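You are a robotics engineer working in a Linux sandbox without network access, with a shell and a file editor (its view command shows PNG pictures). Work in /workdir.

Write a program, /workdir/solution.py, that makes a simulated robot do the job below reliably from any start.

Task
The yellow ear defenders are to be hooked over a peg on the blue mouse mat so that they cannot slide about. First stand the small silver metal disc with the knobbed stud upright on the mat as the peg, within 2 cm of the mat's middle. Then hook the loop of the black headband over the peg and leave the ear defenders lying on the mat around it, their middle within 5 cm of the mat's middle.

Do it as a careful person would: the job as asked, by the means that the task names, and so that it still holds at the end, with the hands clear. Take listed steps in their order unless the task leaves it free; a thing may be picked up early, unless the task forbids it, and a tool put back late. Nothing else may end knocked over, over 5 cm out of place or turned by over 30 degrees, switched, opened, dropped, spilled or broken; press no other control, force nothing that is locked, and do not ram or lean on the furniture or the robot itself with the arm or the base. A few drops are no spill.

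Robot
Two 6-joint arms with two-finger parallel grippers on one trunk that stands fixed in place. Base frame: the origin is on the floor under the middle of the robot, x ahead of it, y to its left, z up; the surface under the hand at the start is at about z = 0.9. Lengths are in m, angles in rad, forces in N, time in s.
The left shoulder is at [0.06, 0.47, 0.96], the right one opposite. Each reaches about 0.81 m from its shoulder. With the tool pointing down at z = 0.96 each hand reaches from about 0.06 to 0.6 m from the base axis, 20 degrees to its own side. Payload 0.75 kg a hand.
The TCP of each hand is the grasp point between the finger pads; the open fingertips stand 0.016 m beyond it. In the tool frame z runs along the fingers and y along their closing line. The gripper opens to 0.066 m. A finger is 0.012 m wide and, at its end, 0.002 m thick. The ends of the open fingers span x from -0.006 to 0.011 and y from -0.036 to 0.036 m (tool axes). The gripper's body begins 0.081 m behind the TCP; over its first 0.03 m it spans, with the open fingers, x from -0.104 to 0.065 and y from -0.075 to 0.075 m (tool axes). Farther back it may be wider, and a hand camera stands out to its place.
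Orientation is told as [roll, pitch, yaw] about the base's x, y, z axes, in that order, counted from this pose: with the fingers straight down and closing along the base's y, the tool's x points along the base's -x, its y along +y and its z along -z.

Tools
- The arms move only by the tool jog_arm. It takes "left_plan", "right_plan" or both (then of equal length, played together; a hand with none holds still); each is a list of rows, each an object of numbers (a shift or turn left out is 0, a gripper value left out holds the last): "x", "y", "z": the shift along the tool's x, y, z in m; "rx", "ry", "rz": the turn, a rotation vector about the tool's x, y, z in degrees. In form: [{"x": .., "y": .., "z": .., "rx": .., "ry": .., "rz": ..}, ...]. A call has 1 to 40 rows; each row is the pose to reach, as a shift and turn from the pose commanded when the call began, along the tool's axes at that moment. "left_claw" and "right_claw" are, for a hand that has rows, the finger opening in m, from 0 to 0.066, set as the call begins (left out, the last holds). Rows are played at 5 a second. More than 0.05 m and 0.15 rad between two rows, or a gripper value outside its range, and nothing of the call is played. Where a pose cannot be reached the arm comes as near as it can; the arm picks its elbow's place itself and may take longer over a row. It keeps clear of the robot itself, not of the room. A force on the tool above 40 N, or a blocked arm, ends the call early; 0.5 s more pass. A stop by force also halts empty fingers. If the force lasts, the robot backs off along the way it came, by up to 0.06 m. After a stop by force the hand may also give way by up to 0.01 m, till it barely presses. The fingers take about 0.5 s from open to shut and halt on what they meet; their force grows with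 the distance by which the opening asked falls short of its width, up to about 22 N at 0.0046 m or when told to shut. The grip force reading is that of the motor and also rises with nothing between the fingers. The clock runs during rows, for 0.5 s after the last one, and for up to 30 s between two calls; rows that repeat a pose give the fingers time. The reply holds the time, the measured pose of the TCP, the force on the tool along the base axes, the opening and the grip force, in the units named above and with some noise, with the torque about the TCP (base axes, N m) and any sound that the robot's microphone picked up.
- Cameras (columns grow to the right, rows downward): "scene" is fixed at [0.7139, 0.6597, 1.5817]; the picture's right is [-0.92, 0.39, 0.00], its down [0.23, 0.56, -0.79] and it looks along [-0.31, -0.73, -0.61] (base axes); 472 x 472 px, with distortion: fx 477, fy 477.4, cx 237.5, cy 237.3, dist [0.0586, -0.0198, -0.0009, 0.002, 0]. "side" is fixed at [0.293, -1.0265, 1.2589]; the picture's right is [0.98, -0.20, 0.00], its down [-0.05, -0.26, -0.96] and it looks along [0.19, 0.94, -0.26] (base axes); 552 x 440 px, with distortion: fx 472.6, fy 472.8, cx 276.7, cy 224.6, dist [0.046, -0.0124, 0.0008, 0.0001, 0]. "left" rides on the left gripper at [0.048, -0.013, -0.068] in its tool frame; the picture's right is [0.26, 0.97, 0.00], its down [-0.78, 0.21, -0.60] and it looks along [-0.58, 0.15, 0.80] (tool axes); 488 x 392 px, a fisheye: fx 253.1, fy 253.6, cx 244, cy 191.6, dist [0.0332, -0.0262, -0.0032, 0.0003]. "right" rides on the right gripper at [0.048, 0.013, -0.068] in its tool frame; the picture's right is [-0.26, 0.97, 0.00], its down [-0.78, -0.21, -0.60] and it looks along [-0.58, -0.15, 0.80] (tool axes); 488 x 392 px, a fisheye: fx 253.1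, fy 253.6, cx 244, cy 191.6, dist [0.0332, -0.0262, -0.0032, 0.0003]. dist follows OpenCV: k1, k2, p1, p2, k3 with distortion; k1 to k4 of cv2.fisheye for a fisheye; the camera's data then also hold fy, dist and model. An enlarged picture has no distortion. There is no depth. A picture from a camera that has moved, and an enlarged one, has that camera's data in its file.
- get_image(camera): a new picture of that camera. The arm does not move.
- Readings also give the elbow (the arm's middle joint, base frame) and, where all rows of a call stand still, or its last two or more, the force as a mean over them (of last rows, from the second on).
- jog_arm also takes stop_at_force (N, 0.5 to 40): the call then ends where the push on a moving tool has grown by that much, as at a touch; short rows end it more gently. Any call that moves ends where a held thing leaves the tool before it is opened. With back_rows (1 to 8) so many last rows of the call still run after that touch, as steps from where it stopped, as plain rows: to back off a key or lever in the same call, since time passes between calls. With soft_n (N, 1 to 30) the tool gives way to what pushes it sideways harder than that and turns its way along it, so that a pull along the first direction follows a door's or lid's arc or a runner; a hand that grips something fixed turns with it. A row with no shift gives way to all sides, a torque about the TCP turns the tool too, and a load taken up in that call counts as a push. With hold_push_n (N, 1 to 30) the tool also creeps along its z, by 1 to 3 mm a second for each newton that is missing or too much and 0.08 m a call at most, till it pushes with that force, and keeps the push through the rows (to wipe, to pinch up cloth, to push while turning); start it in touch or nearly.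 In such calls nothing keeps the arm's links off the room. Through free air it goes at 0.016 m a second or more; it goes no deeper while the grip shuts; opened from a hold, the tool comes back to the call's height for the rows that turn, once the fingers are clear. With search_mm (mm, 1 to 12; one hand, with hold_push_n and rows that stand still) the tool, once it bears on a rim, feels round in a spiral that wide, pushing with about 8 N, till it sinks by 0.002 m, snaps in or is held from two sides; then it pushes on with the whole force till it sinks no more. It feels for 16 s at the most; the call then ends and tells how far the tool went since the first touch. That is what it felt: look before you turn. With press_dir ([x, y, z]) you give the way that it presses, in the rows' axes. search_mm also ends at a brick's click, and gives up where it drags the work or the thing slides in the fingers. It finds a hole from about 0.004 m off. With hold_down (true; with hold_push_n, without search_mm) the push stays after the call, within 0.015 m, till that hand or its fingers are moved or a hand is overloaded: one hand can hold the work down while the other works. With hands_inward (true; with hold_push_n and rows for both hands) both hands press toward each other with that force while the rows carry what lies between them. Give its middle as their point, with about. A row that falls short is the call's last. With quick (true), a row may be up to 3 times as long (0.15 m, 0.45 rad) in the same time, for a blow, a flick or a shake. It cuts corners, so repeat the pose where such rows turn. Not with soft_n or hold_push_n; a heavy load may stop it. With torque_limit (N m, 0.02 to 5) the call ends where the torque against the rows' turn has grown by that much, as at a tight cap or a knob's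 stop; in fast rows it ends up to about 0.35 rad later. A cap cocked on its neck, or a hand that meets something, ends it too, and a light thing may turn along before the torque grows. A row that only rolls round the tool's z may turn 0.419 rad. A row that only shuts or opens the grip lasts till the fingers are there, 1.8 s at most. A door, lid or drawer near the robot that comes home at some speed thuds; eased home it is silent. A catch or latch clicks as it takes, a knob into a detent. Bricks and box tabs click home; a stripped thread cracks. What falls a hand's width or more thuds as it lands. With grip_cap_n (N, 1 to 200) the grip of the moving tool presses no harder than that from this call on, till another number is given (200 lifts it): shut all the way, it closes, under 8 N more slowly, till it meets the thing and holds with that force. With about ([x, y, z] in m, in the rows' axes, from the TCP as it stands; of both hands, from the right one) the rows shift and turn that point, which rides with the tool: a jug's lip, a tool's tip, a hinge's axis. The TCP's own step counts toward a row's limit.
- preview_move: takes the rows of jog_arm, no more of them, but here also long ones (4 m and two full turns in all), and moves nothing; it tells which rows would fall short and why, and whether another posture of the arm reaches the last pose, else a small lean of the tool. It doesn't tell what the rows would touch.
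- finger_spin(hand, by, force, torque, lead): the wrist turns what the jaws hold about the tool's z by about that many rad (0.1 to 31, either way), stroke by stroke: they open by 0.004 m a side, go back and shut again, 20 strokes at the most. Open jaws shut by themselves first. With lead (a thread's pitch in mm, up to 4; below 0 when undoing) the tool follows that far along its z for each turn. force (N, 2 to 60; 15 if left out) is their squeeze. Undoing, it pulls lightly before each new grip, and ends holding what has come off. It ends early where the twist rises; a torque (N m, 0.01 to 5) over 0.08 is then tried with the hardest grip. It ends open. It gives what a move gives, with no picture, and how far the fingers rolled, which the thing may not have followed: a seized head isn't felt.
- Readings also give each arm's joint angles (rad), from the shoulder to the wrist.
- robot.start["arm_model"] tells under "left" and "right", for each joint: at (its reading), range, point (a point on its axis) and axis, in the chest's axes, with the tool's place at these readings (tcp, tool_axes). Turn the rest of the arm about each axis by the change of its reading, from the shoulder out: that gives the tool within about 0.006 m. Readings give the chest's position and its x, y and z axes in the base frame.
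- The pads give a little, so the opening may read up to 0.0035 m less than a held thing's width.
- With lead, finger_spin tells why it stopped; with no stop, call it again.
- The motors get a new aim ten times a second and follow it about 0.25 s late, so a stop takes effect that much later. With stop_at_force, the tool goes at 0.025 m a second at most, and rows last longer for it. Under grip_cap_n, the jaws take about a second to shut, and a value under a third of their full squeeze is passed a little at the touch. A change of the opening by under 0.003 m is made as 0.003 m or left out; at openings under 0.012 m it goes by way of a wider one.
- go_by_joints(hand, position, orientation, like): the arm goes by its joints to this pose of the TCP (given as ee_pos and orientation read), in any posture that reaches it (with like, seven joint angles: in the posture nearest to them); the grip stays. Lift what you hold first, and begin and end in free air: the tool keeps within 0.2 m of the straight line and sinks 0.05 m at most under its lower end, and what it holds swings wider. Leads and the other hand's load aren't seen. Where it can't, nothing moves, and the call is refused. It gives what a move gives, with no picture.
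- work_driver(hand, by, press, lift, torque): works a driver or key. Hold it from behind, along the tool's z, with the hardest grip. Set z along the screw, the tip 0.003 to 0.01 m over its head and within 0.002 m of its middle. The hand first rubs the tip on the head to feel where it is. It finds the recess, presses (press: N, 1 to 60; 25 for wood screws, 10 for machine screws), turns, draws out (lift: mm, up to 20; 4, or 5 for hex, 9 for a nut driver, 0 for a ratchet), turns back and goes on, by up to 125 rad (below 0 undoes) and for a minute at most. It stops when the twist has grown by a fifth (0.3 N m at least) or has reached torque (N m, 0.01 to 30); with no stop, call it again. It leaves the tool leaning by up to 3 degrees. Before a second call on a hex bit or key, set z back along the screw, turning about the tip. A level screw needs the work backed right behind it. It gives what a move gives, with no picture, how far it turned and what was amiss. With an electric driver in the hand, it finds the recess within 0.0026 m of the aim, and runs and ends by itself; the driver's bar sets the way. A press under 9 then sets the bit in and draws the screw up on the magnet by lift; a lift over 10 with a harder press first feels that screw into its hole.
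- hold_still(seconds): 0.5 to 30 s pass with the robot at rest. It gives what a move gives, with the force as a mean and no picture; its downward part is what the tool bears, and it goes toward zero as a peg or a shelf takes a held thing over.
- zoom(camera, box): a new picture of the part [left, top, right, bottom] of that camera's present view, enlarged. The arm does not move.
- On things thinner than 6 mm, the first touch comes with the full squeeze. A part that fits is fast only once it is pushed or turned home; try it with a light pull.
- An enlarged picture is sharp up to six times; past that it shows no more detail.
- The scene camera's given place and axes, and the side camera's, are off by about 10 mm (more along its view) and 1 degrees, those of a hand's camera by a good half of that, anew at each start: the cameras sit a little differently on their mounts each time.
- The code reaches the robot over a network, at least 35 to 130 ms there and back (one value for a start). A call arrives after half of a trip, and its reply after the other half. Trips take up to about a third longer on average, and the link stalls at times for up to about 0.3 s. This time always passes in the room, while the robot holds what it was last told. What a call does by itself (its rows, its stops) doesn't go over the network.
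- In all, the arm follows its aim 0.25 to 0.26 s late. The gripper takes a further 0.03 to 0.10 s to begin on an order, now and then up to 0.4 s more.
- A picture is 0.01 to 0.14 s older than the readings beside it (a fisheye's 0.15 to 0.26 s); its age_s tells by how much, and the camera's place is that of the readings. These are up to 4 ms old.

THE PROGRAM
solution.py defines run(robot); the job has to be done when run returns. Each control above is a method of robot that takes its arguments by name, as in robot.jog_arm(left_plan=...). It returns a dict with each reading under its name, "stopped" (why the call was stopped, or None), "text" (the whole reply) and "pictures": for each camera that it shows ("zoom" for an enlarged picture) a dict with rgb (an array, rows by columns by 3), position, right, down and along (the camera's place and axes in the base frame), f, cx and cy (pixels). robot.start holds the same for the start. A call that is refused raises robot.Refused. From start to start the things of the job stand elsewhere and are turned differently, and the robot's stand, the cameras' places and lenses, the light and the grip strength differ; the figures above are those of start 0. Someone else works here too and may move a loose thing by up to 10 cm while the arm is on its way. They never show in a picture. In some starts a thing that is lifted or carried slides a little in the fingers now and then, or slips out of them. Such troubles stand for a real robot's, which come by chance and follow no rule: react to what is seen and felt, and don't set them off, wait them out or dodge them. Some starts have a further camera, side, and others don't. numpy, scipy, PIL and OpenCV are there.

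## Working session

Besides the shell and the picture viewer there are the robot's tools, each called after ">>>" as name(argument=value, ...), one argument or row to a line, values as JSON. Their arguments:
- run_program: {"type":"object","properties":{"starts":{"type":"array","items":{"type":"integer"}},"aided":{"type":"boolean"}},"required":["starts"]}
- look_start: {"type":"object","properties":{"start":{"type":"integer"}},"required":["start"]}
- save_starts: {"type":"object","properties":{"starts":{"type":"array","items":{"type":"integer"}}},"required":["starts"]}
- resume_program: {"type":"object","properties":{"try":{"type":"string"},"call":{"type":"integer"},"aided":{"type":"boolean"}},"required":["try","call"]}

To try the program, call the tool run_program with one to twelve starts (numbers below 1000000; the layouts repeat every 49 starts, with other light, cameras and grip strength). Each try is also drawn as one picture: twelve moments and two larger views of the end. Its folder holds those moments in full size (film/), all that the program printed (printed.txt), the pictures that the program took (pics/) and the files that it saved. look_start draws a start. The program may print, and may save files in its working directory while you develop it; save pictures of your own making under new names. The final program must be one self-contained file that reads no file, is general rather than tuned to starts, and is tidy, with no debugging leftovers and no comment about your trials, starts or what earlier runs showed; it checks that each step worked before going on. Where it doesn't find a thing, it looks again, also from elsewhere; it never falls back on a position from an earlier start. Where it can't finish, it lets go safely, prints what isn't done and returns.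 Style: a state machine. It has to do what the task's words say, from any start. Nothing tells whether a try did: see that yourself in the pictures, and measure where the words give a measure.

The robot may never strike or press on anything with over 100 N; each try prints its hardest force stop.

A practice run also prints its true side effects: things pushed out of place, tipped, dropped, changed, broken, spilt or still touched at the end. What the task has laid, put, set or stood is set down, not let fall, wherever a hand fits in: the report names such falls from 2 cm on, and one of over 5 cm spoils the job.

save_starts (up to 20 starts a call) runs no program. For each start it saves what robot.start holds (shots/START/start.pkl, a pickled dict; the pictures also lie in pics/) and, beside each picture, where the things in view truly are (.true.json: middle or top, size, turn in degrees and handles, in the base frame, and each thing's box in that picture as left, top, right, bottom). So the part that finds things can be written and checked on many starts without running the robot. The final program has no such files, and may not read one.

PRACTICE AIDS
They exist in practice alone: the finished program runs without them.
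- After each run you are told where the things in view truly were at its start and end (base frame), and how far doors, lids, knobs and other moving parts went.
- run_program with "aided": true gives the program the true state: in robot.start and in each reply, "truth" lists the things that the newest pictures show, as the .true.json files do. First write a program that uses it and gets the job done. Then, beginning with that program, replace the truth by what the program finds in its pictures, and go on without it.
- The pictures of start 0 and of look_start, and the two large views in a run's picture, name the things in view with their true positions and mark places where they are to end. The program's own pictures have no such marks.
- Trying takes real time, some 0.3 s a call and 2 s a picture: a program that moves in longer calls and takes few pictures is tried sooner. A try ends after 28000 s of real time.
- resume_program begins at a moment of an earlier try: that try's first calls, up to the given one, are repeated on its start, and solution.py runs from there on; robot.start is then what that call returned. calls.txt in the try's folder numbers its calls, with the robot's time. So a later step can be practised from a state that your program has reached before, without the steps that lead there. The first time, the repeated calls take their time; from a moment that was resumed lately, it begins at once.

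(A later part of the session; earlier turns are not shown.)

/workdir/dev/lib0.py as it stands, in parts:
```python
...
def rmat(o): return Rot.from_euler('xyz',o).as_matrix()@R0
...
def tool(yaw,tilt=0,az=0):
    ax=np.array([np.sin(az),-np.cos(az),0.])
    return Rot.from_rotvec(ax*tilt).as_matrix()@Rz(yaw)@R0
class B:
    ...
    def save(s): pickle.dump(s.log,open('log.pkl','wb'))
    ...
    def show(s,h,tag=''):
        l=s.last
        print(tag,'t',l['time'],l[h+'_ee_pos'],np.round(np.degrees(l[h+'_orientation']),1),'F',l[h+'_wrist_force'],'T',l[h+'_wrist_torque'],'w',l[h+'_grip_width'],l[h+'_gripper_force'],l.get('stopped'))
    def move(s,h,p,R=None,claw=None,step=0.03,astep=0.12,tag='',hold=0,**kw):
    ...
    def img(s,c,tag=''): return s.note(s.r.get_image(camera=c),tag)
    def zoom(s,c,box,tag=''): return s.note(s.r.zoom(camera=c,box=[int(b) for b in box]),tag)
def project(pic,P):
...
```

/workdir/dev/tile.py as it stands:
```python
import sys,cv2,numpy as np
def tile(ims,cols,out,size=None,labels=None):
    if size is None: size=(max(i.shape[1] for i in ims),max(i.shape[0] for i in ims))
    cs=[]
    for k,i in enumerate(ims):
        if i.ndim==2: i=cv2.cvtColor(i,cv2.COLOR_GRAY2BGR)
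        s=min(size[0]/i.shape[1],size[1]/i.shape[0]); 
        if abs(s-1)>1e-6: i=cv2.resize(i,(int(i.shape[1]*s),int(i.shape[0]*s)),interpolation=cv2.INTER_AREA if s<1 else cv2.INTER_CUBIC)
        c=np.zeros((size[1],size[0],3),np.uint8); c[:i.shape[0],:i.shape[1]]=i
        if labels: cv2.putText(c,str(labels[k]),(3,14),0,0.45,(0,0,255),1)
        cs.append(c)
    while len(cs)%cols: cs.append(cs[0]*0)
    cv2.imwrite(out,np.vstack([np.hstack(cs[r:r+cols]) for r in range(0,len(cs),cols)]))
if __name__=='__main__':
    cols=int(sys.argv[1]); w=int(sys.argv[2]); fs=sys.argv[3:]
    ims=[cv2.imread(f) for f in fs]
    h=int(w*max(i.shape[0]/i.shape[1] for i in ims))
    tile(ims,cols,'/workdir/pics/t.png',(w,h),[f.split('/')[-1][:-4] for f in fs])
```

View /workdir/pics/t.png

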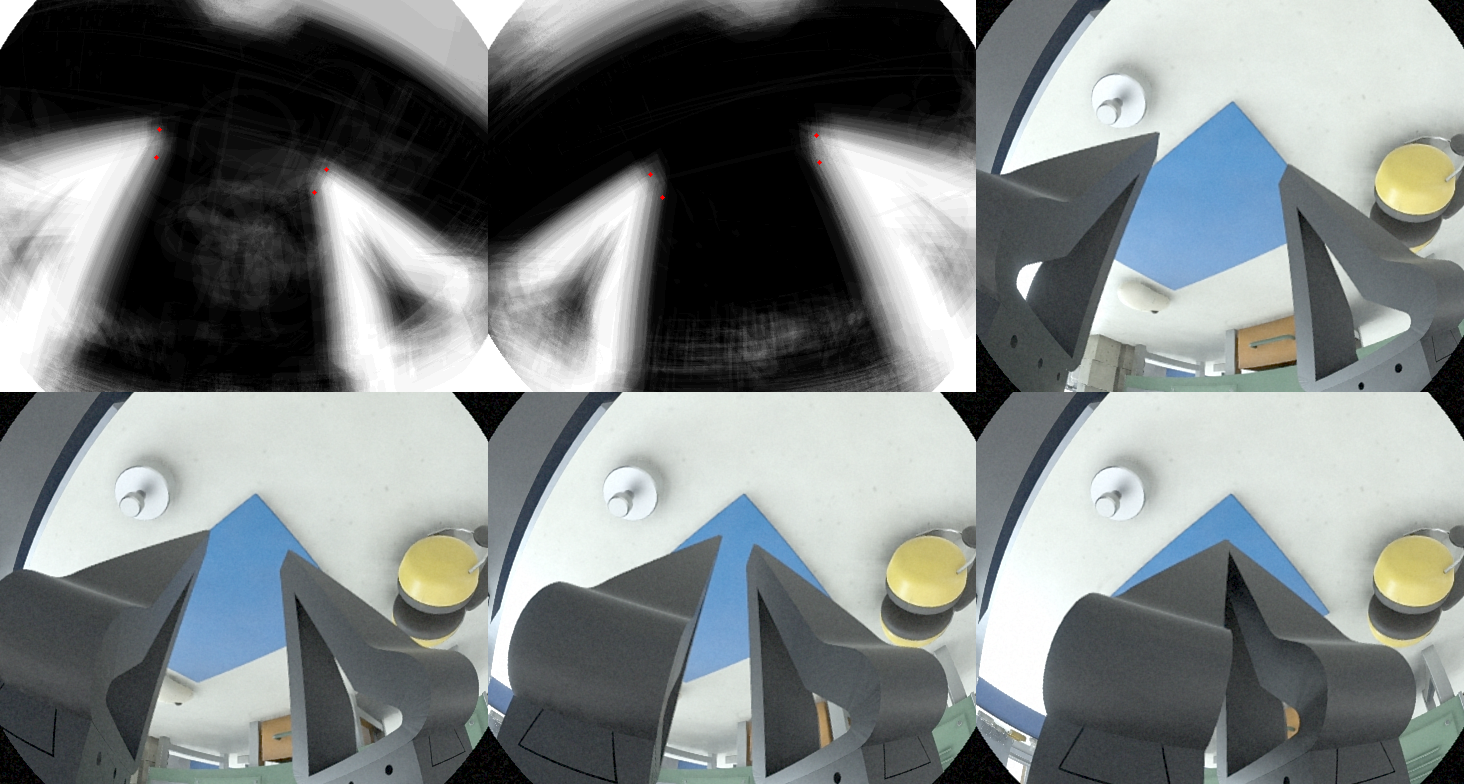

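```bash
cd /workdir && cat > dev/kin0.py <<'E'
import sys,pickle,glob,numpy as np
sys.path.insert(0,'dev')
from lib0 import *
np.set_printoptions(precision=1,suppress=True,linewidth=200)
J=[0,1,3,4,5,6]
class Arm:
    def __init__(s,start,h):
        m=start['arm_model'][h]; s.at=np.array(m['at'])[J]; s.pt=np.array(m['point'])[J]+start['chest position']; s.ax=np.array(m['axis'])[J]; s.ax/=np.linalg.norm(s.ax,axis=1)[:,None]
        s.tcp=np.array(m['tcp'])+start['chest position']; s.R=Rot.from_matrix(np.array(m['tool_axes']).T).as_matrix()
    def fk(s,q):
        R=np.eye(3); t=np.zeros(3); P=[];A=[]
        for j in range(6):
            P.append(R@s.pt[j]+t); A.append(R@s.ax[j])
            Q=Rot.from_rotvec(s.ax[j]*(q[j]-s.at[j])).as_matrix(); t=t+R@(s.pt[j]-Q@s.pt[j]); R=R@Q
        return R@s.tcp+t,R@s.R,np.array(P),np.array(A)
    def ik(s,p,R,q):
        q=np.array(q)
        for _ in range(30):
            p0,R0_,P,A=s.fk(q); Jm=np.vstack([np.cross(A,p0-P).T,A.T]); e=np.r_[p-p0,Rot.from_matrix(R@R0_.T).as_rotvec()]
            q=q+np.linalg.lstsq(Jm,e,rcond=1e-4)[0]
        return q
if __name__=='__main__':
  for run in sorted(glob.glob('runs/005_*'))[:3]:
    L=pickle.load(open(run+'/log.pkl','rb')); st=L[0][1]; A={h:Arm(st,h) for h in('left','right')}; last=dict(st); print(run)
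    fe=[]
    for k,(tag,r) in enumerate(L):
        prev=dict(last); last.update(r)
        if isinstance(tag,tuple):
            _,h,p,R=tag; r2=L[k+1][1]; q=np.array(r2[h+'_joint angles'])[J]; q1=np.array(r[h+'_joint angles'])[J]; q0=np.array(prev[h+'_joint angles'])[J]
            qc=A[h].ik(p,R,q); pf,Rf,_,_=A[h].fk(q); pic=L[k+2][1]['pictures'][h]; Rt=rmat(r2[h+'_orientation'])
            fe.append(np.r_[(pf-r2[h+'_ee_pos'])*1000,(pic['position']-r2[h+'_ee_pos'])@Rt*1000])
            if run[-2:]!='30' or h=='left': print(h[0],'dq',((qc-q0)*1000).astype(int),'err',((q-qc)*1000).round().astype(int),'settle',((q-q1)*1000).round().astype(int),'q',q[1:3].round(1))
    print(np.mean(fe,0),np.std(fe,0))
  print(A['left'].fk(np.zeros(6))[0]*1000,A['left'].fk(np.zeros(6))[1],A['left'].fk(np.zeros(6))[2]*1000,A['left'].fk(np.zeros(6))[3],sep='\n')
  print(A['right'].fk(np.zeros(6))[0]*1000,A['right'].fk(np.zeros(6))[1],A['right'].fk(np.zeros(6))[2]*1000,A['right'].fk(np.zeros(6))[3],sep='\n')
E
python3 dev/kin0.py
```

```text
runs/005_start14
r dq [ -198   241  -281    -2    29 -1059] err [ 4 11  4  2  6  8] settle [ 0  2 -3  0  0 -2] q [0.6 0.7]
r dq [  -3  -57  211   -2 -175   -7] err [ 2 51 -8  2  9  8] settle [ 0  0  7  0 -4  0] q [0.6 0.9]
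r dq [  -1 -330  355   -2 -426   -7] err [ 0 44 -2  3  7 -2] settle [ 0 -2  2  0 -1  0] q [0.3 1.2]
r dq [   0 -293  483   -3 -500    1] err [-1 37 -1  5  5 -9] settle [ 0 -3  5  0 -3  0] q [0.1 1.7]
r dq [    1   538 -1023    -5   792  -689] err [ 2  5 13  3 -3  4] settle [ 0  0 -1  0  0  0] q [0.6 0.7]
r dq [  -1   -5  -13   -1    3 1392] err [ 0 10  6  0  2 -2] settle [0 0 2 0 0 7] q [0.6 0.7]
r dq [    0   -10    -5     0    -2 -2267] err [ 0 13  4 -2  1  4] settle [ 0  0  0  0 -2 -1] q [0.6 0.7]
r dq [   0  -12   -4    3    0 3137] err [ 0 13  2  1  5 -4] settle [ 0  0 -2  0  0  2] q [0.6 0.7]
r dq [    0  -504   737    -2  -164 -1566] err [-1 38  0 -2  2  3] settle [ 0  0  1 -2  0 -4] q [0.1 1.4]
l dq [ 574  865 -842   -6  -29 -278] err [-2  3 16  2 -2  1] settle [ 2  3 -5 -1  0  0] q [0.6 0.8]
l dq [   2  -41  184   -1 -159    0] err [-2 45  2  2  0  1] settle [ 0 -2  4  0 -3  0] q [0.6 1. ]
l dq [   2  137 -608   -2  423    0] err [ -2 -11  46   2 -23   1] settle [ 0  2 -5  0  2  0] q [0.7 0.4]
l dq [   2 -443  891   -2 -808    0] err [ 0 42  1 -3  5  2] settle [ 0 -1  2  0  0  0] q [0.3 1.3]
l dq [   0 -288  471    2 -494   -2] err [ 1 40 -5 -5 11  5] settle [ 0  0  1  0 -1  0] q [0.  1.8]
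l dq [   -1   555 -1043     5   790   692] err [ 0  6 11 -2 -1 -2] settle [  2   7 -16  -4  14   7] q [0.6 0.7]
l dq [    0    -5   -12     1     1 -1394] err [ 0 11 10  1 -6  4] settle [0 0 0 0 0 0] q [0.6 0.7]
l dq [   0  -11   -7    0    4 2265] err [ 0 14  5 -1  2 -3] settle [0 2 0 0 0 5] q [0.6 0.7]
l dq [    0   -12    -7     0    -1 -3138] err [ 0 13 10  3 -2  0] settle [ 0  0 -2  0  0  0] q [0.6 0.7]
l dq [   0 -526  758   -2 -165 1570] err [ 1 35 -1  0  3  0] settle [ 0 -2  0  0  0  7] q [0.1 1.5]
[  0.2   0.   -0.1  48.2  -0.7 -67.8] [ 0.2  0.2  0.4  0.5 12.4  0.4]
runs/005_start3
r dq [ -163  -360   664     2  -315 -1077] err [ 2 38 -1  0  6  3] settle [-2  0  4  0  0 -5] q [0.2 1.4]
r dq [  -2  -33  129    0 -138   -2] err [ 2 33 -3 -2  8  3] settle [ 0  0  3 -2 -2  0] q [0.2 1.5]
r dq [  -2  -20 -280    1  264   -2] err [ 2 21 11 -2 -2  3] settle [ 0  0 -3  0  2  0] q [0.2 1.2]
r dq [  -2 -265  465    1 -578   -2] err [ 0 32  1 -2  3 -1] settle [ 0 -3  5 -2 -5  0] q [-0.1  1.7]
r dq [   0 -262  377    1 -412    1] err [ 4 27 -1 -3  5  3] settle [ 0  0  3  0 -2  0] q [-0.3  2.1]
r dq [  -3  461 -715    2  571 -700] err [-1  2 14 -1 -2  1] settle [ 0  1 -2  0  1 -3] q [0.2 1.4]
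r dq [   0   -2  -14    2    2 1395] err [-1  4 12 -2  0 -1] settle [0 0 0 0 0 5] q [0.2 1.4]
r dq [    1    67  -113     0    28 -2267] err [-1  5  7 -1  4  4] settle [ 0  0 -1  0  2  0] q [0.3 1.3]
r dq [   0   -5   -7    2   -3 3136] err [-1  7  5 -1  4 -8] settle [0 0 0 0 0 0] q [0.3 1.3]
r dq [    0  -489   561     0     0 -1562] err [ 2 25  3  0 -2  3] settle [ 0  0  2  0  2 -1] q [-0.2  1.8]
l dq [ 748  849 -799   -2  -52 -284] err [-2  5 13  0  1  3] settle [ 2  2 -6  0  0  0] q [0.5 0.8]
l dq [   2  -37  176    0 -157   -2] err [-2 39  0  0  6  3] settle [ 0  0  7  0 -3  0] q [0.5 1. ]
l dq [   2   99 -519    0  374   -2] err [-1 12  0 -2  4  1] settle [ 0  1 -4  0  4  0] q [0.6 0.5]
l dq [   1 -418  838    1 -785    0] err [-1 43 -2 -2  9  3] settle [ 0 -2  3  0 -2  0] q [0.3 1.3]
l dq [   1 -287  468    1 -492   -2] err [ 1 36 -1  2  6  4] settle [ 0  0  2  0 -3  0] q [0.  1.8]
l dq [    0   546 -1016    -1   777   694] err [-1 10  6 -1  2  1] settle [ 0  1 -4 -2  2  9] q [0.6 0.8]
l dq [    1    -9    -5     0    -1 -1396] err [-1 12  3  1  4  3] settle [0 0 0 0 0 0] q [0.6 0.8]
l dq [   0   16  -51    0   15 2265] err [-1  2 20  1 -6 -1] settle [0 0 0 0 0 0] q [0.6 0.7]
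l dq [    1    -1   -20    -2     6 -3140] err [-1 14  8 -1 -2  0] settle [0 2 0 0 0 0] q [0.6 0.7]
l dq [   1 -542  780    1 -168 1570] err [ 1 36 -1  0  3 -1] settle [0 0 0 0 0 1] q [0.1 1.5]
[ -0.    0.    0.   48.2  -0.1 -67.7] [ 0.3  0.2  0.3  0.5 12.5  0.3]
runs/005_start30
l dq [  585  1033 -1132   -12    92  -274] err [-2  6 12  2 -4  1] settle [ 0  3 -5  0  2  0] q [0.7 0.5]
l dq [   2  -94  287   -2 -206    0] err [-2 45  4  2  1  1] settle [ 0 -3  5  0 -2  0] q [0.7 0.8]
l dq [   2 -105    6   -2 -299    0] err [ 0 47  1 -2  7  1] settle [ 2 -2  0  0 -7  0] q [0.6 0.8]
l dq [   0 -346  623    1 -592    0] err [ 0 42  0  0  5  1] settle [ 0 -5  8  2 -7  0] q [0.3 1.4]
l dq [   0  287 -692    0  707  697] err [ 0  9  8  0  4 -4] settle [  0   8 -15   0  12   4] q [0.6 0.7]
l dq [    0    -8    -8     0    -3 -1391] err [ 0 11  8  1  0 -1] settle [ 0  0  0  0  0 -2] q [0.6 0.7]
l dq [   0  -10   -7    0    0 2270] err [ 0 13  3 -1  7 -4] settle [ 0  2 -2  0  0  0] q [0.6 0.7]
l dq [    0   -12    -4     0    -6 -3137] err [ 0 13  4 -1  4  0] settle [ 0  0  0  0  0 -2] q [0.6 0.7]
l dq [   0 -223  333    1  -42 1570] err [ 0 44 -3  0  4 -8] settle [ 0 -2  0  0  0  0] q [0.4 1. ]
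[  0.   -0.    0.1  46.    0.5 -65. ] [ 0.3  0.3  0.4  1.9 11.8  2.5]
[ 119.4  470.1 1759.8]
[[ 1.  0. -0.]
 [-0.  1.  0.]
 [ 0. -0.  1.]]
[[  60.   470.1  912.1]
 [  60.   470.1  960.1]
 [ 119.5  470.1 1260.1]
 [ 119.5  470.1 1460.1]
 [ 119.5  470.1 1560.1]
 [ 119.6  470.1 1664.9]]
[[ 0.  0. -1.]
 [-0.  1.  0.]
 [-0.  1. -0.]
 [ 0.  0. -1.]
 [ 0.  1. -0.]
 [ 0. -0. -1.]]
[ 119.4 -469.9 1759.9]
[[ 1. -0. -0.]
 [ 0.  1.  0.]
 [ 0. -0.  1.]]
[[  60.  -469.9  912. ]
 [  60.  -469.9  960.1]
 [ 119.6 -469.9 1260.1]
 [ 119.6 -469.9 1460.1]
 [ 119.5 -469.9 1560.1]
 [ 119.5 -469.8 1664.9]]
[[ 0.  0.  1.]
 [-0.  1.  0.]
 [-0.  1.  0.]
 [-0. -0.  1.]
 [-0.  1. -0.]
 [-0.  0.  1.]]
```

```bash
mkdir -p /workdir/src && cd /workdir && cat > src/10_geometry.py <<'E'
"""Stand the metal peg on the mouse mat, then hook the ear defenders' headband over it.

Things are found by fitting simple solid models to the pictures: coarsely with the fixed
cameras, finely with the camera of the hand that is about to act. A planner picks grips
that the arms can reach and, where no single arm reaches both ends of a carry, a place on
the bench at which the other arm takes over. A state machine runs and checks the steps.
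"""
from collections import namedtuple

import cv2
import numpy as np
from scipy.ndimage import map_coordinates
from scipy.spatial.transform import Rotation

BENCH = 0.9
DEG = np.pi / 180


# ---------------------------------------------------------------- poses (4 x 4 matrices)

def wrap(angle):
    return (angle + np.pi) % (2 * np.pi) - np.pi


def shift(x=0.0, y=0.0, z=0.0):
    x, y, z = np.broadcast_arrays(x, y, z)
    pose = np.tile(np.eye(4), x.shape + (1, 1))
    pose[..., :3, 3] = np.stack([x, y, z], -1)
    return pose


def turn(axis, angle):
    i, j = {"x": (1, 2), "y": (2, 0), "z": (0, 1)}[axis]
    pose = np.tile(np.eye(4), np.shape(angle) + (1, 1))
    pose[..., i, i] = pose[..., j, j] = np.cos(angle)
    pose[..., j, i] = np.sin(angle)
    pose[..., i, j] = -np.sin(angle)
    return pose


def make_pose(rotation, position):
    pose = np.eye(4)
    pose[:3, :3] = rotation.as_matrix()
    pose[:3, 3] = position
    return pose


def nudge(rotvec, offset=(0.0, 0.0, 0.0)):
    return make_pose(Rotation.from_rotvec(rotvec), offset)


def inverse(pose):
    return np.linalg.inv(pose)


def apply(pose, points):
    """Points (n x 3) carried by one pose or by an array of poses."""
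    return points @ np.swapaxes(pose[..., :3, :3], -1, -2) + pose[..., None, :3, 3]


def rotvec_of(pose):
    return Rotation.from_matrix(pose[:3, :3]).as_rotvec()


def lying(x, y, yaw, z=BENCH):
    return shift(x, y, z) @ turn("z", yaw)


def yaw_of(pose):
    return np.arctan2(pose[..., 1, 0], pose[..., 0, 0])


def spot(pose):
    return pose[..., :2, 3]


def gap(a, b):
    """Level distance between two poses."""
    return np.linalg.norm(spot(a) - spot(b), axis=-1)


def circle(radius, z, count=32):
    angles = np.linspace(0, 2 * np.pi, count, endpoint=False)
    return np.c_[radius * np.cos(angles), radius * np.sin(angles), np.full(count, z)]


E
cat > src/30_vision.py <<'E'
# ---------------------------------------------------------------- pictures

def ramp(value, low, high):
    return np.clip((value - low) / (high - low), 0.0, 1.0)


def sample(image, uv):
    return map_coordinates(image, [uv[..., 1], uv[..., 0]], order=1, mode="nearest")


def look_up(image, uv, outside=0):
    column, row = np.moveaxis(np.rint(uv).astype(int), -1, 0)
    height, width = image.shape
    inside = (column >= 0) & (column < width) & (row >= 0) & (row < height)
    return np.where(inside, image[row.clip(0, height - 1), column.clip(0, width - 1)], outside)


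class View:
    """A picture with its camera, a map per colour and a mask of what the robot hides."""

    def __init__(self, picture, white=None):
        axes = np.array([picture[name] for name in ("right", "down", "along")]).T
        self.pose = make_pose(Rotation.from_matrix(axes), picture["position"])
        self.focal = np.array([picture["f"], picture.get("fy", picture["f"])])
        self.centre = np.array([picture["cx"], picture["cy"]])
        self.dist = np.asarray(picture.get("dist", np.zeros(5)), float)
        self.fisheye = picture.get("model") == "fisheye"
        rgb = cv2.GaussianBlur(np.asarray(picture["rgb"], np.float32), (0, 0), 0.7)
        self.size = rgb.shape[:2]
        self.white = self.bench_colour(rgb) if white is None else white
        red, green, blue = np.moveaxis(rgb / self.white, -1, 0)
        peak = np.maximum(np.maximum(red, green), blue)
        self.maps = {
            YELLOW: ramp((np.minimum(red, green) - blue) / (peak + 0.08), 0.12, 0.36) * ramp(peak, 0.15, 0.3),
            BLUE: ramp((blue - red) / (blue + 0.08), 0.18, 0.48) * ramp(blue, 0.15, 0.3),
            BLACK: 1 - ramp(peak, 0.25, 0.6),
            PLAIN: np.log(0.6 * red + 0.4 * green + 0.15),
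        }
        self.maps[BLACK] *= 1 - np.maximum(self.maps[YELLOW], self.maps[BLUE])
        self.hidden = np.zeros(self.size, np.uint8)
        if self.fisheye:
            rows, columns = np.indices(self.size)
            self.hidden[np.hypot(columns - self.centre[0], rows - self.centre[1]) > 0.99 * self.focal[0]] = 1

    @staticmethod
    def bench_colour(rgb):
        pixels = rgb[::3, ::3].reshape(-1, 3)
        pale = pixels[pixels.min(1) > 0.62 * pixels.max(1)]
        level = pale.sum(1)
        return np.median(pale[level >= 0.72 * np.percentile(level, 95)], 0) + 1.0

    def pixels(self, points, pose=None):
        """Picture places of points given in the base frame, or in the frame of pose."""
        local = inverse(self.pose) if pose is None else inverse(self.pose) @ pose
        x, y, z = np.moveaxis(points @ local[:3, :3].T + local[:3, 3], -1, 0)
        k = self.dist
        if self.fisheye:
            radius = np.hypot(x, y) + 1e-12
            angle = np.arctan2(radius, z)
            s = np.minimum(angle, 1.25) ** 2
            scale = angle * (1 + s * (k[0] + s * (k[1] + s * (k[2] + s * k[3])))) / radius
            u, v = x * scale, y * scale
        else:
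            x, y = x / np.maximum(z, 0.03), y / np.maximum(z, 0.03)
            s = np.minimum(x * x + y * y, 1.0)
            scale = 1 + s * (k[0] + s * (k[1] + s * k[4]))
            u = x * scale + 2 * k[2] * x * y + k[3] * (s + 2 * x * x)
            v = y * scale + 2 * k[3] * x * y + k[2] * (s + 2 * y * y)
        return np.stack([u, v], -1) * self.focal + self.centre

    def shows(self, uv):
        return look_up(self.hidden, uv, outside=1) == 0

    def scale_at(self, point):
        """Pixels per metre at a point."""
        return self.focal[0] / np.linalg.norm(point - self.pose[:3, 3])

    def hide(self, shape, pose, margin=3):
        mask = (draw(self, shape, pose)[0] > 0).astype(np.uint8)
        self.hidden |= cv2.dilate(mask, np.ones((2 * margin + 1, 2 * margin + 1), np.uint8))


# ---------------------------------------------------------------- fitting models to pictures

Edges = namedtuple("Edges", "points normals colours")
Fit = namedtuple("Fit", "values covariance score count")


def draw(view, shape, pose):
    """Paints the pieces far to near; gives their numbers per pixel and their rims in that order."""
    eye = (inverse(pose) @ view.pose)[:3, 3]
    numbers = np.zeros(view.size, np.uint8)
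    rims = []
    for piece in sorted(shape, key=lambda piece: -np.linalg.norm(piece.anchor - eye)):
        uv = view.pixels(piece.points, pose).clip(-2e4, 2e4)
        rim = slice(None) if piece.flat else cv2.convexHull(uv.astype(np.float32), returnPoints=False)[:, 0]
        rims.append((piece, piece.points[rim], uv[rim]))
        cv2.fillPoly(numbers, [np.rint(uv[rim] * 16).astype(np.int32)], len(rims), shift=4)
    return numbers, rims


def outline(view, shape, pose, spacing=2.5):
    """Points along the edges that a shape should show in a picture."""
    numbers, rims = draw(view, shape, pose)
    parts = np.array([""] + [piece.part for piece, _, _ in rims])
    found = []
    for number, (piece, points, uv) in enumerate(rims, 1):
        steps = np.roll(uv, -1, 0) - uv
        lengths = np.linalg.norm(steps, axis=1) + 1e-9
        ends = np.cumsum(lengths)
        along = np.arange(spacing / 2, ends[-1], max(spacing, ends[-1] / 600))
        k = np.searchsorted(ends, along)
        share = (1 - (ends[k] - along) / lengths[k])[:, None]
        winding = np.sign(np.sum(uv[:, 0] * steps[:, 1] - uv[:, 1] * steps[:, 0]))
        normals = winding * steps[k, ::-1] * [1, -1] / lengths[k, None]
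        at = uv[k] + share * steps[k]
        beyond = look_up(numbers, at + 1.8 * normals)
        seen = (look_up(numbers, at - normals) == number) & (beyond < number) & (parts[beyond] != piece.part)
        seen &= view.shows(at + 2 * normals) & view.shows(at - 2 * normals)
        places = points[k] + share * (np.roll(points, -1, 0) - points)[k]
        found.append((places[seen], normals[seen], np.full(seen.sum(), piece.colour)))
    return Edges(*(np.concatenate(column) for column in zip(*found)))


def find_edges(view, uv, edges, reach):
    """For each edge point, how far along its normal the picture has such an edge, and how clearly."""
    steps = np.arange(-reach - 1, reach + 1.1, 0.5)
    line = uv[:, None] + steps[:, None] * edges.normals[:, None]
    fall = np.zeros((len(uv), len(steps) - 4))
    for colour in np.unique(edges.colours):
        chosen = edges.colours == colour
        profile = sample(view.maps[colour], line[chosen])
        drop = profile[:, :-4] - profile[:, 4:]
        fall[chosen] = np.abs(drop) / 0.07 if colour == PLAIN else drop / 0.25
    steps = steps[2:-2]
    fall *= view.shows(line[:, 2:-2])
    peak = (fall[:, 1:-1] >= fall[:, :-2]) & (fall[:, 1:-1] > fall[:, 2:])
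    merit = np.tanh(fall[:, 1:-1] / 2) * (1 - 0.6 * (steps[1:-1] / reach) ** 2) * peak
    best, rows = merit.argmax(1) + 1, np.arange(len(uv))
    before, here, after = (fall[rows, best + k] for k in (-1, 0, 1))
    fraction = np.clip(0.5 * (before - after) / np.minimum(before - 2 * here + after, -1e-6), -0.5, 0.5)
    return steps[best] + 0.5 * fraction, ramp(here, 0.3, 1.0) * (merit.max(1) > 0)


def align(view, edges_at, place, start, mean, covariance, reaches):
    """Finds the values for which the edges, posed by place(values), lie on the picture's edges.

    mean and covariance tell what is known beforehand; the score is the share of edges met.
    """
    values, prior = np.array(start, float), np.linalg.inv(covariance)
    for reach in reaches:
        edges = edges_at(place(values))
        if len(edges.points) < 12:
            return Fit(values, covariance, 0.0, 0)
        uv = view.pixels(edges.points, place(values))
        offsets, clarity = find_edges(view, uv, edges, reach)
        slopes = np.stack([((view.pixels(edges.points, place(values + step)) - uv) * edges.normals).sum(1)
                           for step in 1e-5 * np.eye(len(values))], 1) / 1e-5
        change = np.zeros(len(values))
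        for tolerance in reach * np.array([0.8, 0.5, 0.3, 0.2]):
            misses = offsets - slopes @ change
            weights = clarity / (1 + (misses / max(tolerance, 0.6)) ** 2) ** 2 / max(1.5, 0.6 * reach) ** 2
            normal = slopes.T @ (weights[:, None] * slopes) + prior
            change = np.linalg.solve(normal, slopes.T @ (weights * offsets) + prior @ (mean - values))
        values = values + change
    limit = max(1.3, 0.0012 * view.scale_at(apply(place(values), edges.points).mean(0)))
    met = clarity * (np.abs(offsets - slopes @ change) < limit)
    return Fit(values, np.linalg.inv(normal), float(met.mean()), len(met))


E
cat > dev/common.py <<'E'
import sys,pickle,glob,json,os,time
sys.path.insert(0,'/workdir/dev')
from tile import tile
for _f in sorted(glob.glob('/workdir/src/*.py')): exec(compile(open(_f).read(),_f,'exec'))
np.set_printoptions(precision=2,suppress=True,linewidth=200)
def shot(i):
    s=pickle.load(open(f'/workdir/shots/{i}/start.pkl','rb')); T={}
    for f in glob.glob(f'/workdir/shots/{i}/pics/*.true.json'):
        for t in json.load(open(f))['things']: T[t['name']]=t
    return s,T
def tpose(t): return lying(t['centre'][0],t['centre'][1],t['yaw']*DEG,t['foot_top_z'][0])
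def toolpose(r,h): return make_pose(Rotation.from_euler('xyz',r[h+'_orientation']),r[h+'_ee_pos'])@turn('y',np.pi)
def bgr(pic,g=0.8,s=1):
    im=(255*(pic['rgb'][:,:,::-1]/255.)**g).astype(np.uint8)
    return cv2.resize(im,None,fx=s,fy=s,interpolation=cv2.INTER_CUBIC) if s!=1 else np.ascontiguousarray(im)
def dots(im,uv,c=(0,0,255),s=1,r=0):
    for u in uv:
        if np.all(np.abs(u)<1e4): cv2.circle(im,(int(round((u[0]+.5)*s-.5)),int(round((u[1]+.5)*s-.5))),r,c,-1)
    return im
def walk(run):
    L=pickle.load(open(run+'/log.pkl','rb')); last={}
    for tag,r in L:
        last.update(r); d=dict(last); d['pictures']=r.get('pictures',{}); d['T']={t['name']:t for t in d.get('truth',[])}
        yield tag,d
E
cat > src/20_models.py <<'E'
YELLOW, BLUE, BLACK, PLAIN = range(4)
Piece = namedtuple("Piece", "points colour part anchor flat")
E
cat > dev/fing2.py <<'E'
from common import *
from scipy.optimize import least_squares
from scipy.sparse import lil_matrix
# polylines in finger frame (x, outward, z)
G=np.array([[0.016,0.020,-0.02],[0.006,0.002,0.016],[0.006,0,0.016],[-0.006,0,0.016],[-0.017,0,-0.02]])
def segs(G,w,n=(14,6,14)):
    P=[];T=[];S=[]
    for side in(-1,1):
        g=G.copy(); g[:,1]=side*(g[:,1]+w/2)
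        for (a,b),m in zip(((0,1),(2,3),(3,4)),n):
            s=np.linspace(0.12,0.88,m)[:,None]; P.append(g[a]+s*(g[b]-g[a])); T.append(np.tile((g[b]-g[a])*1e-3,(m,1))); S+=[side]*m
    return np.vstack(P),np.vstack(T),np.array(S)
def edges(v,pose,G,w):
    P,T,S=segs(G,w); d=v.pixels(P+T,pose)-v.pixels(P,pose); d/=np.linalg.norm(d,axis=1)[:,None]
    return Edges(P,-S[:,None]*d[:,::-1]*[1,-1]*-1,np.full(len(P),BLACK))
data=[]
for i in range(40):
    s,_=shot(i)
    for h in('left','right'): data.append([(i,h),s['pictures'][h],toolpose(s,h),s[h+'_grip_width']])
for run in glob.glob('runs/005*'):
    for tag,r in walk(run):
        if tag=='open':
            h=list(r['pictures'])[0]
            if r[h+'_grip_width']>0.025: data.append([(int(run.split('start')[1]),h),r['pictures'][h],toolpose(r,h),r[h+'_grip_width']])
V=[View(d[1]) for d in data]
for v in V: v.maps[BLACK]=-v.maps[PLAIN]*0.7
M={}
def coarse(v,tool,w):
    e=edges(v,tool,G,w); best=(-1e9,None); gx=np.arange(-0.014,0.0141,0.001)
    A=(inverse(tool)@v.pose)[:3,:3]; g=np.stack(np.meshgrid(gx,gx,np.arange(-0.024,0.03,0.003)),-1).reshape(-1,3)@A.T
    uv=v.pixels(e.points[None]+g[:,None],tool); m=v.maps[BLACK]
    sc=np.clip(look_up(m,uv-3*e.normals)-look_up(m,uv+3*e.normals),-0.2,0.5).mean(1)
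    return np.r_[0,0,0,g[sc.argmax()]]
for d,v in zip(data,V):
    if d[0] not in M: M[d[0]]=coarse(v,d[2],d[3])
keys=list(M); cam0={d[0]:inverse(d[2])@v.pose for d,v in zip(data,V)}
def place(k,tool,m): c=shift(*cam0[k][:3,3]); return tool@c@nudge(m[:3],m[3:])@inverse(c)
def mk(g):
    G=np.array([[g[0],g[1],-0.02],[g[2],0.002+g[7],0.016],[g[2],g[7],0.016],[g[3],g[7],0.016],[g[4],g[5],-0.02]]); return G
g=np.array([0.016,0.02,0.006,-0.006,-0.017,0,0,0])
for it,reach in enumerate((10,8,6,4,3,3)):
    obs=[]
    for d,v in zip(data,V):
        p=place(d[0],d[2],M[d[0]]); e=edges(v,p,mk(g),d[3]); uv=v.pixels(e.points,p); o,c=find_edges(v,uv,e,reach); obs.append((uv+o[:,None]*e.normals,e.normals,c))
    def res(x):
        G=mk(x[:8]); R=[]
        for d,v,(t,n,c) in zip(data,V,obs):
            m=x[8+6*keys.index(d[0]):][:6]; R.append(((v.pixels(segs(G,d[3])[0],place(d[0],d[2],m))-t)*n).sum(1)*c)
        m=x[8:].reshape(-1,6)
        return np.r_[np.concatenate(R),(m[:,:3]/0.006*0.3).ravel(),(m[:,3:]/0.008*0.1).ravel(),x[6],x[7]*3000,(x[2]+x[3])*3000]
    x0=np.r_[g,np.ravel([M[k] for k in keys])]; n=len(obs[0][2]); S=lil_matrix((len(res(x0)),len(x0))); S[:,:8]=1
    for j,d in enumerate(data): k=keys.index(d[0]); S[j*n:(j+1)*n,8+6*k:14+6*k]=1
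    o=len(data)*n
    for k in range(len(keys)):
        for a in range(3): S[o+3*k+a,8+6*k+a]=1; S[o+3*len(keys)+3*k+a,11+6*k+a]=1
    r=least_squares(res,x0,jac_sparsity=S,loss='soft_l1',f_scale=0.5,x_scale=0.003,max_nfev=12); g=r.x[:8]; m=r.x[8:].reshape(-1,6); M=dict(zip(keys,m))
    print(reach,g*1000,np.median(np.abs(r.fun[:o])),np.percentile(np.abs(r.fun[:o]),90))
loc=np.array([-M[k][3:]@cam0[k][:3,:3] for k in keys])*1000
print('cam frame mean',loc.mean(0),'sd',loc.std(0),'max',np.abs(loc).max(0),'rot sd',m[:,:3].std(0)/DEG)
for k in keys:
    if k[0] in(3,14,30): print(k,-M[k][3:]*1000,-M[k][:3]/DEG)
print(np.unique(np.round([cam0[k][:3,3]*1000 for k in keys],0)//3*3,axis=0))
pickle.dump((mk(g),M),open('dev/fing.pkl','wb'))
ims=[]
for j in (0,3,16,5,81,85):
    d,v=data[j],V[j]; p=place(d[0],d[2],M[d[0]]); ims.append(dots(bgr(d[1],0.6),v.pixels(segs(mk(g),d[3])[0],p),r=1))
tile(ims,3,'pics/t.png')
E
time python3 dev/fing2.py
```

```text
10 [ 17.63  15.65   8.11  -8.11 -13.23  -0.51   0.    -0.17] 0.0 2.7340160220861724
8 [ 17.87  14.13   8.47  -8.5  -12.17  -0.52   0.    -0.15] 0.0 2.1284755727462796
6 [ 18.39  12.83   9.16  -9.18 -11.3   -0.53   0.    -0.11] 0.0 1.365662350784213
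4 [19.18 10.54  9.57 -9.57 -9.73 -0.54  0.   -0.06] 0.0 0.5296204855787084
3 [ 19.6    9.86  10.01 -10.    -9.44  -0.45   0.    -0.07] 0.0 0.26859030420771884
3 [ 19.6    9.58  10.18 -10.18  -9.61  -0.09   0.    -0.03] 0.0 0.2887473494541166
cam frame mean [-2.85 -0.98 -1.13] sd [10.26 13.97 21.94] max [27.1  31.89 46.32] rot sd [2.12 2.41 0.57]
(3, 'left') [  1.14 -10.24  -4.28] [ 0.15  0.23 -0.01]
(3, 'right') [25.78  0.13 -8.91] [-0.48 -0.05 -0.2 ]
(14, 'left') [ 2.83 13.28 16.76] [ 3.59  1.62 -0.18]
(14, 'right') [ 14.52 -10.6  -15.35] [-0.38 -0.06  1.5 ]
(30, 'left') [-38.06  -4.18  -1.61] [ 0.14 -0.05 -0.06]
(30, 'right') [ -8.67 -16.98  -1.14] [ 0.08 -0.07  0.01]
[[ 42. -15. -66.]
 [ 42. -12. -63.]
 [ 42.   9. -63.]
 [ 45. -15. -69.]
 [ 45. -15. -66.]
 [ 45. -12. -69.]
 [ 45.   9. -69.]
 [ 45.  12. -69.]
 [ 45.  12. -66.]
 [ 48. -15. -69.]
 [ 48. -12. -69.]
 [ 48.   9. -69.]
 [ 48.  12. -69.]
 [ 48.  12. -66.]]
real	0m36.128s
user	0m33.374s
sys	0m2.715s
```

View /workdir/pics/t.png

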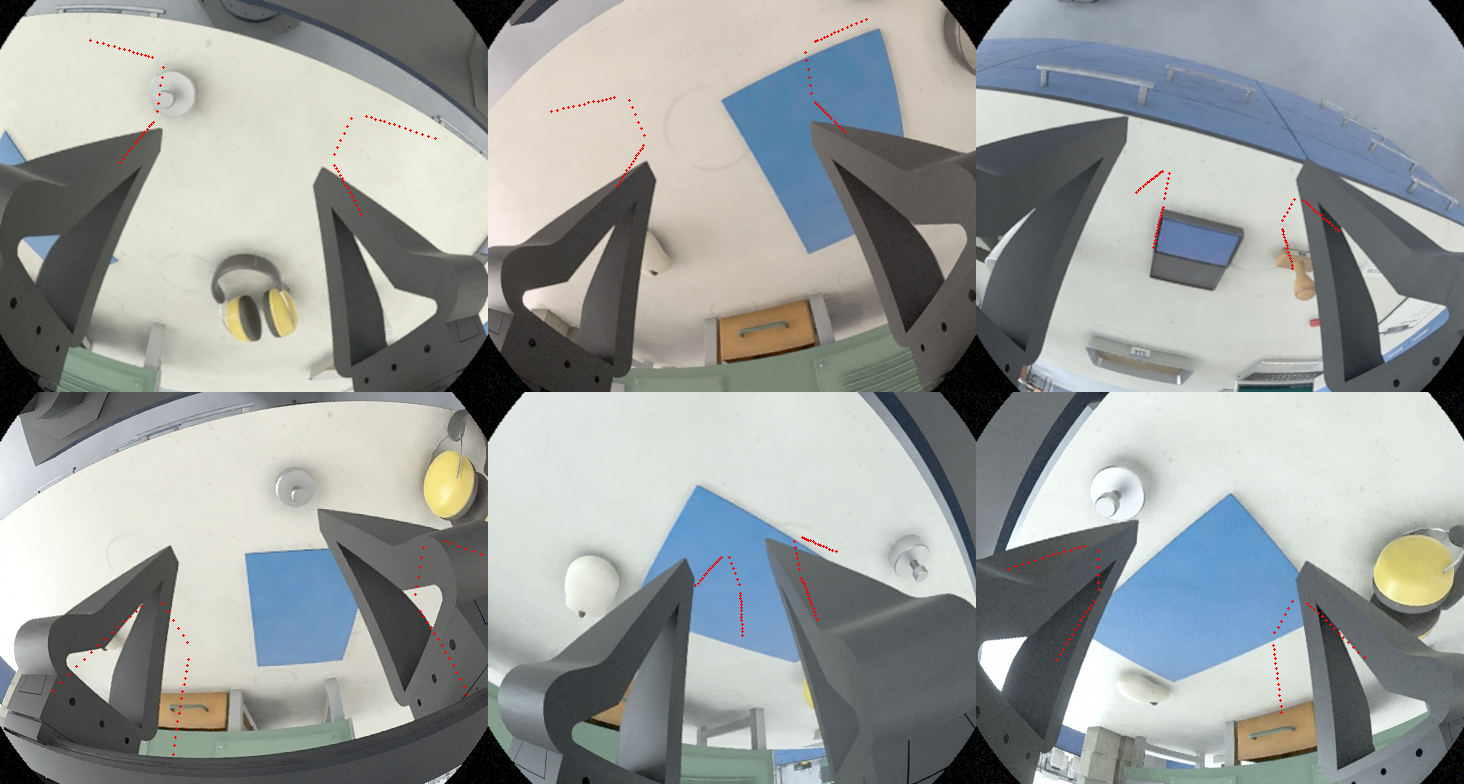

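```bash
cd /workdir && sed -i 's/\[1,-1\]\*-1,/[1,-1],/; s/^print(np.unique.*$//' dev/fing2.py && python3 dev/fing2.py
```

```text
10 [ 11.93  21.12   6.07  -6.53 -20.77   3.9    0.    -0.19] 0.24688476834738515 1.5778318041685593
8 [ 12.04  18.6    5.08  -5.07 -18.48   3.85   0.     0.09] 0.12627897598225957 1.0044740026920191
6 [ 11.65  18.68   4.79  -4.79 -17.86   3.68   0.     0.11] 0.11247032905394 0.5047267836818292
4 [ 11.59  18.87   4.79  -4.79 -17.81   3.65   0.     0.11] 0.1125931180415963 0.47072135315203445
3 [ 11.62  18.71   4.78  -4.78 -17.77   3.6    0.     0.07] 0.1024151582325763 0.4285281886684721
3 [ 11.63  18.65   4.78  -4.78 -17.76   3.57   0.     0.05] 0.10181946637510239 0.42105345339559413
cam frame mean [0.58 3.26 0.71] sd [3.72 3.54 7.37] max [ 8.78 12.08 18.02] rot sd [0.39 0.33 0.53]
(3, 'left') [-4.75  7.03  4.74] [0.52 0.37 0.14]
(3, 'right') [-6.36 -1.49  2.55] [-0.94 -0.06 -0.44]
(14, 'left') [-3.18  0.27 -0.28] [0.33 0.06 0.3 ]
(14, 'right') [-1.71  3.95  2.42] [ 0.89 -0.03  0.59]
(30, 'left') [  9.95  -1.8  -14.85] [ 0.56 -0.03  0.75]
(30, 'right') [ 6.95 10.14 -6.93] [ 0.54  0.23 -0.11]
```

View /workdir/pics/t.png

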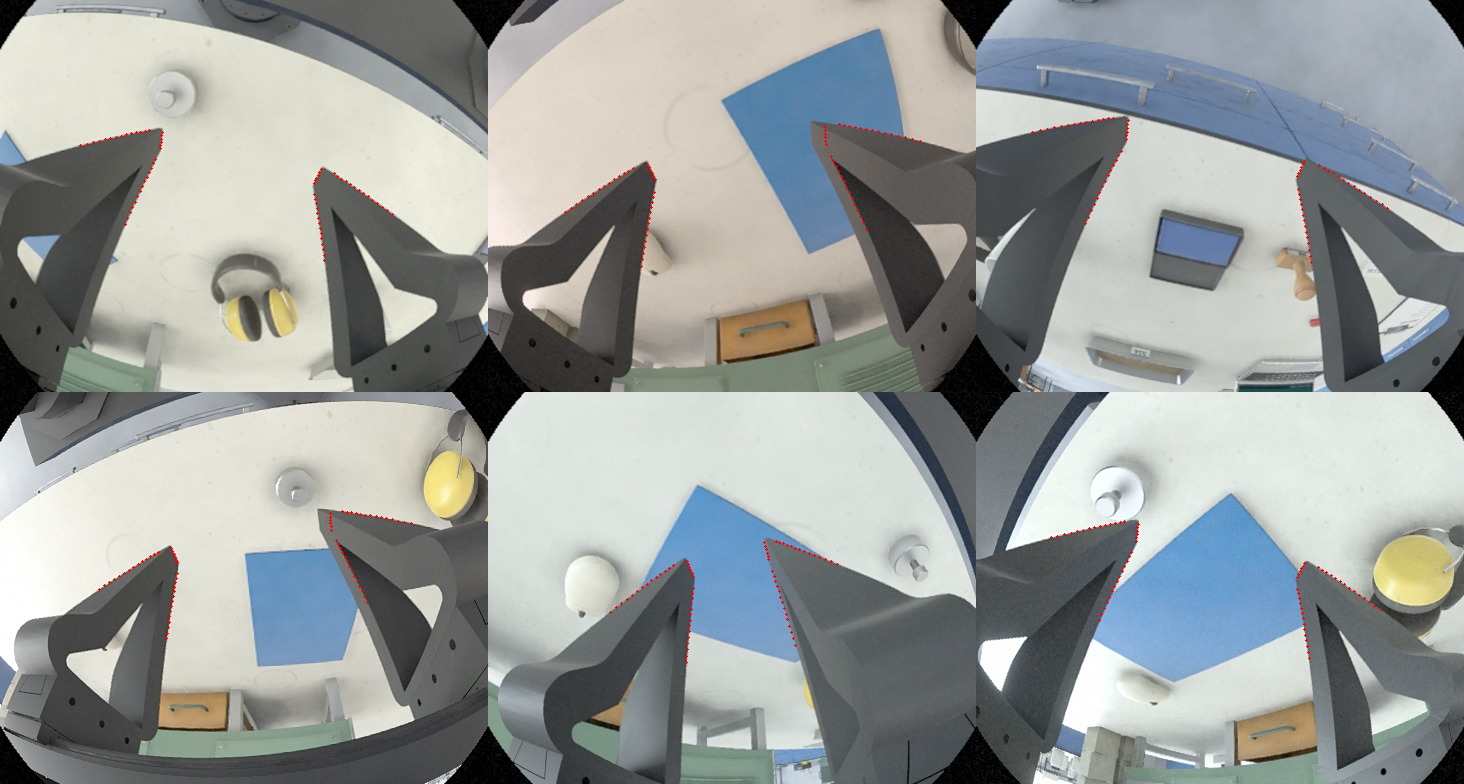

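```bash
cd /workdir && python3 - <<'E'
s=open('dev/fing2.py').read()
s=s.replace("G=np.array([[0.016,0.020,-0.02],[0.006,0.002,0.016],[0.006,0,0.016],[-0.006,0,0.016],[-0.017,0,-0.02]])","G=np.array([[0.0141,0.0187,-0.018],[0.0073,0.002,0.018],[0.0073,0,0.018],[-0.0023,0,0.018],[-0.0153,0.0036,-0.018]])")
s=s.replace("[[g[0],g[1],-0.02],[g[2],0.002+g[7],0.016],[g[2],g[7],0.016],[g[3],g[7],0.016],[g[4],g[5],-0.02]]","[[g[0],g[1],-0.018],[g[2],0.002+g[7],g[6]],[g[2],g[7],g[6]],[g[3],g[7],g[6]],[g[4],g[5],-0.018]]")
s=s.replace("g=np.array([0.016,0.02,0.006,-0.006,-0.017,0,0,0])","g=np.array([0.0141,0.0187,0.0073,-0.0023,-0.0153,0.0036,0.018,0])")
s=s.replace("x[6],x[7]*3000,(x[2]+x[3])*3000]","x[7]*300]").replace("(10,8,6,4,3,3)","(6,6,4,3,3,3)").replace("max_nfev=12","max_nfev=25")
s=s.replace("sc=np.clip(look_up(m,uv-3*e.normals)-look_up(m,uv+3*e.normals),-0.2,0.5).mean(1)","sc=np.clip(look_up(m,uv-3*e.normals)-look_up(m,uv+3*e.normals),-0.2,0.8).mean(1)")
s+="\nprint([(data[j][0],round(np.percentile(np.abs(r.fun[j*n:(j+1)*n]),80),2)) for j in range(len(data)) if np.percentile(np.abs(r.fun[j*n:(j+1)*n]),80)>0.4 or obs[j][2].mean()<0.9])\n"
open('dev/fing2.py','w').write(s)
E
python3 dev/fing2.py
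cat > dev/e4.py <<'E'
def zo(b,cam,P,r=0.13):
    pic=b.r.start['pictures'][cam]; u=project(pic,P)[0]; w=r*pic['f']/np.linalg.norm(P-pic['position'])
    H,W=pic['rgb'].shape[:2]; a=W/H
    x0=np.clip(u[0]-w*a,0,W-2*w*a); y0=np.clip(u[1]-w,0,H-2*w)
    return b.zoom(cam,[x0,y0,x0+2*w*a,y0+2*w],'zoom')
def run(robot):
    b=B(robot); b.show=lambda *a:None; h='left'; S=np.array([0.06,0.47])
    C=lambda n:np.array(b.truth[n]['centre'])
    for cam in('scene','side'): zo(b,cam,C('ear defenders'),0.11); zo(b,cam,C('pull-off dolly'),0.08)
    for k,(y,t,z) in enumerate([(0,0,0.15),(-60,10,0.1),(60,20,0.1),(120,0,0.09),(0,30,0.08)]):
        c=C('ear defenders'); az=np.arctan2(*(c[:2]-S)[::-1]); R=tool(az+np.radians(y),np.radians(t),az)
        p=c+[0,0,z]+R[:,0]*0.04; r=np.linalg.norm(p[:2]-S); p[:2]=S+(p[:2]-S)*min(1,(0.5+0.003*t)/r)
        b.move(h,p,R,hold=2); b.img(h,'ear')
    for k,(y,t,z) in enumerate([(0,20,0.12),(0,20,0.06)]):
        c=C('pull-off dolly'); az=np.arctan2(*(c[:2]-S)[::-1]); R=tool(az+np.radians(y),np.radians(t),az)
        p=c-R[:,2]*z; r=np.linalg.norm(p[:2]-S); p[:2]=S+(p[:2]-S)*min(1,(0.52+0.003*t)/r)
        b.move(h,p,R,hold=2); b.img(h,'peg')
    b.save()
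E
cat dev/lib0.py dev/e4.py > solution.py
```

```text
6 [ 14.07  19.07   7.17  -2.41 -15.54   3.67  18.49   0.12] 0.11340926397620171 0.4787818490619774
6 [ 14.07  19.06   7.1   -2.51 -15.67   3.75  18.64   0.19] 0.11083692438864329 0.4861144248594816
4 [ 14.08  19.02   7.16  -2.44 -15.54   3.69  18.5    0.15] 0.1049320609458588 0.4629056000071361
3 [ 14.16  18.77   7.23  -2.34 -15.38   3.61  18.33   0.09] 0.10255923977359754 0.41975720171991954
3 [ 14.17  18.76   7.25  -2.32 -15.34   3.6   18.29   0.08] 0.1040173073118828 0.41857740790480447
3 [ 14.18  18.74   7.26  -2.31 -15.33   3.6   18.27   0.07] 0.1040068818985594 0.4152689557633004
cam frame mean [0.64 0.01 0.95] sd [3.69 3.52 7.71] max [ 8.83  8.85 18.32] rot sd [0.4  0.32 0.45]
(3, 'left') [-2.26  7.06  6.96] [0.52 0.38 0.14]
(3, 'right') [-3.84 -1.55  4.78] [-0.96 -0.06 -0.46]
(14, 'left') [-0.69  0.26  1.91] [0.33 0.08 0.31]
(14, 'right') [0.79 3.95 4.61] [ 0.88 -0.01  0.59]
(30, 'left') [ 12.47  -1.83 -12.67] [ 0.56 -0.04  0.74]
(30, 'right') [ 9.45 10.11 -4.74] [ 0.5   0.24 -0.12]
[((1, 'left'), np.float64(0.13)), ((1, 'right'), np.float64(0.39)), ((2, 'left'), np.float64(0.12)), ((2, 'right'), np.float64(0.3)), ((3, 'left'), np.float64(1.91)), ((3, 'right'), np.float64(1.69)), ((4, 'left'), np.float64(0.19)), ((7, 'left'), np.float64(0.14)), ((8, 'right'), np.float64(0.21)), ((10, 'right'), np.float64(0.21)), ((12, 'right'), np.float64(0.18)), ((14, 'left'), np.float64(1.84)), ((14, 'right'), np.float64(1.65)), ((15, 'right'), np.float64(0.43)), ((16, 'right'), np.float64(0.11)), ((17, 'right'), np.float64(0.51)), ((18, 'right'), np.float64(0.25)), ((20, 'left'), np.float64(0.23)), ((20, 'right'), np.float64(0.21)), ((22, 'right'), np.float64(0.15)), ((24, 'right'), np.float64(0.34)), ((25, 'left'), np.float64(0.09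)), ((25, 'right'), np.float64(0.12)), ((26, 'left'), np.float64(0.21)), ((26, 'right'), np.float64(0.32)), ((29, 'right'), np.float64(0.16)), ((30, 'left'), np.float64(1.62)), ((30, 'right'), np.float64(1.75)), ((32, 'left'), np.float64(0.12)), ((32, 'right'), np.float64(0.42)), ((36, 'right'), np.float64(0.39)), ((37, 'right'), np.float64(0.16)), ((14, 'right'), np.float64(0.28)), ((14, 'right'), np.float64(0.16)), ((14, 'left'), np.float64(0.56)), ((14, 'left'), np.float64(0.44)), ((14, 'left'), np.float64(0.33)), ((30, 'right'), np.float64(0.39)), ((30, 'right'), np.float64(0.24)), ((30, 'right'), np.float64(0.38)), ((30, 'left'), np.float64(0.32)), ((30, 'left'), np.float64(0.39)), ((30, 'left'), np.float64(0.63)), ((3, 'right'), np.float64(0.39)), ((3, 'right'), np.float64(0.48)), ((3, 'right'), np.float64(0.58)), ((3, 'left'), np.float64(0.73)), ((3, 'left'), np.float64(0.4))]
```

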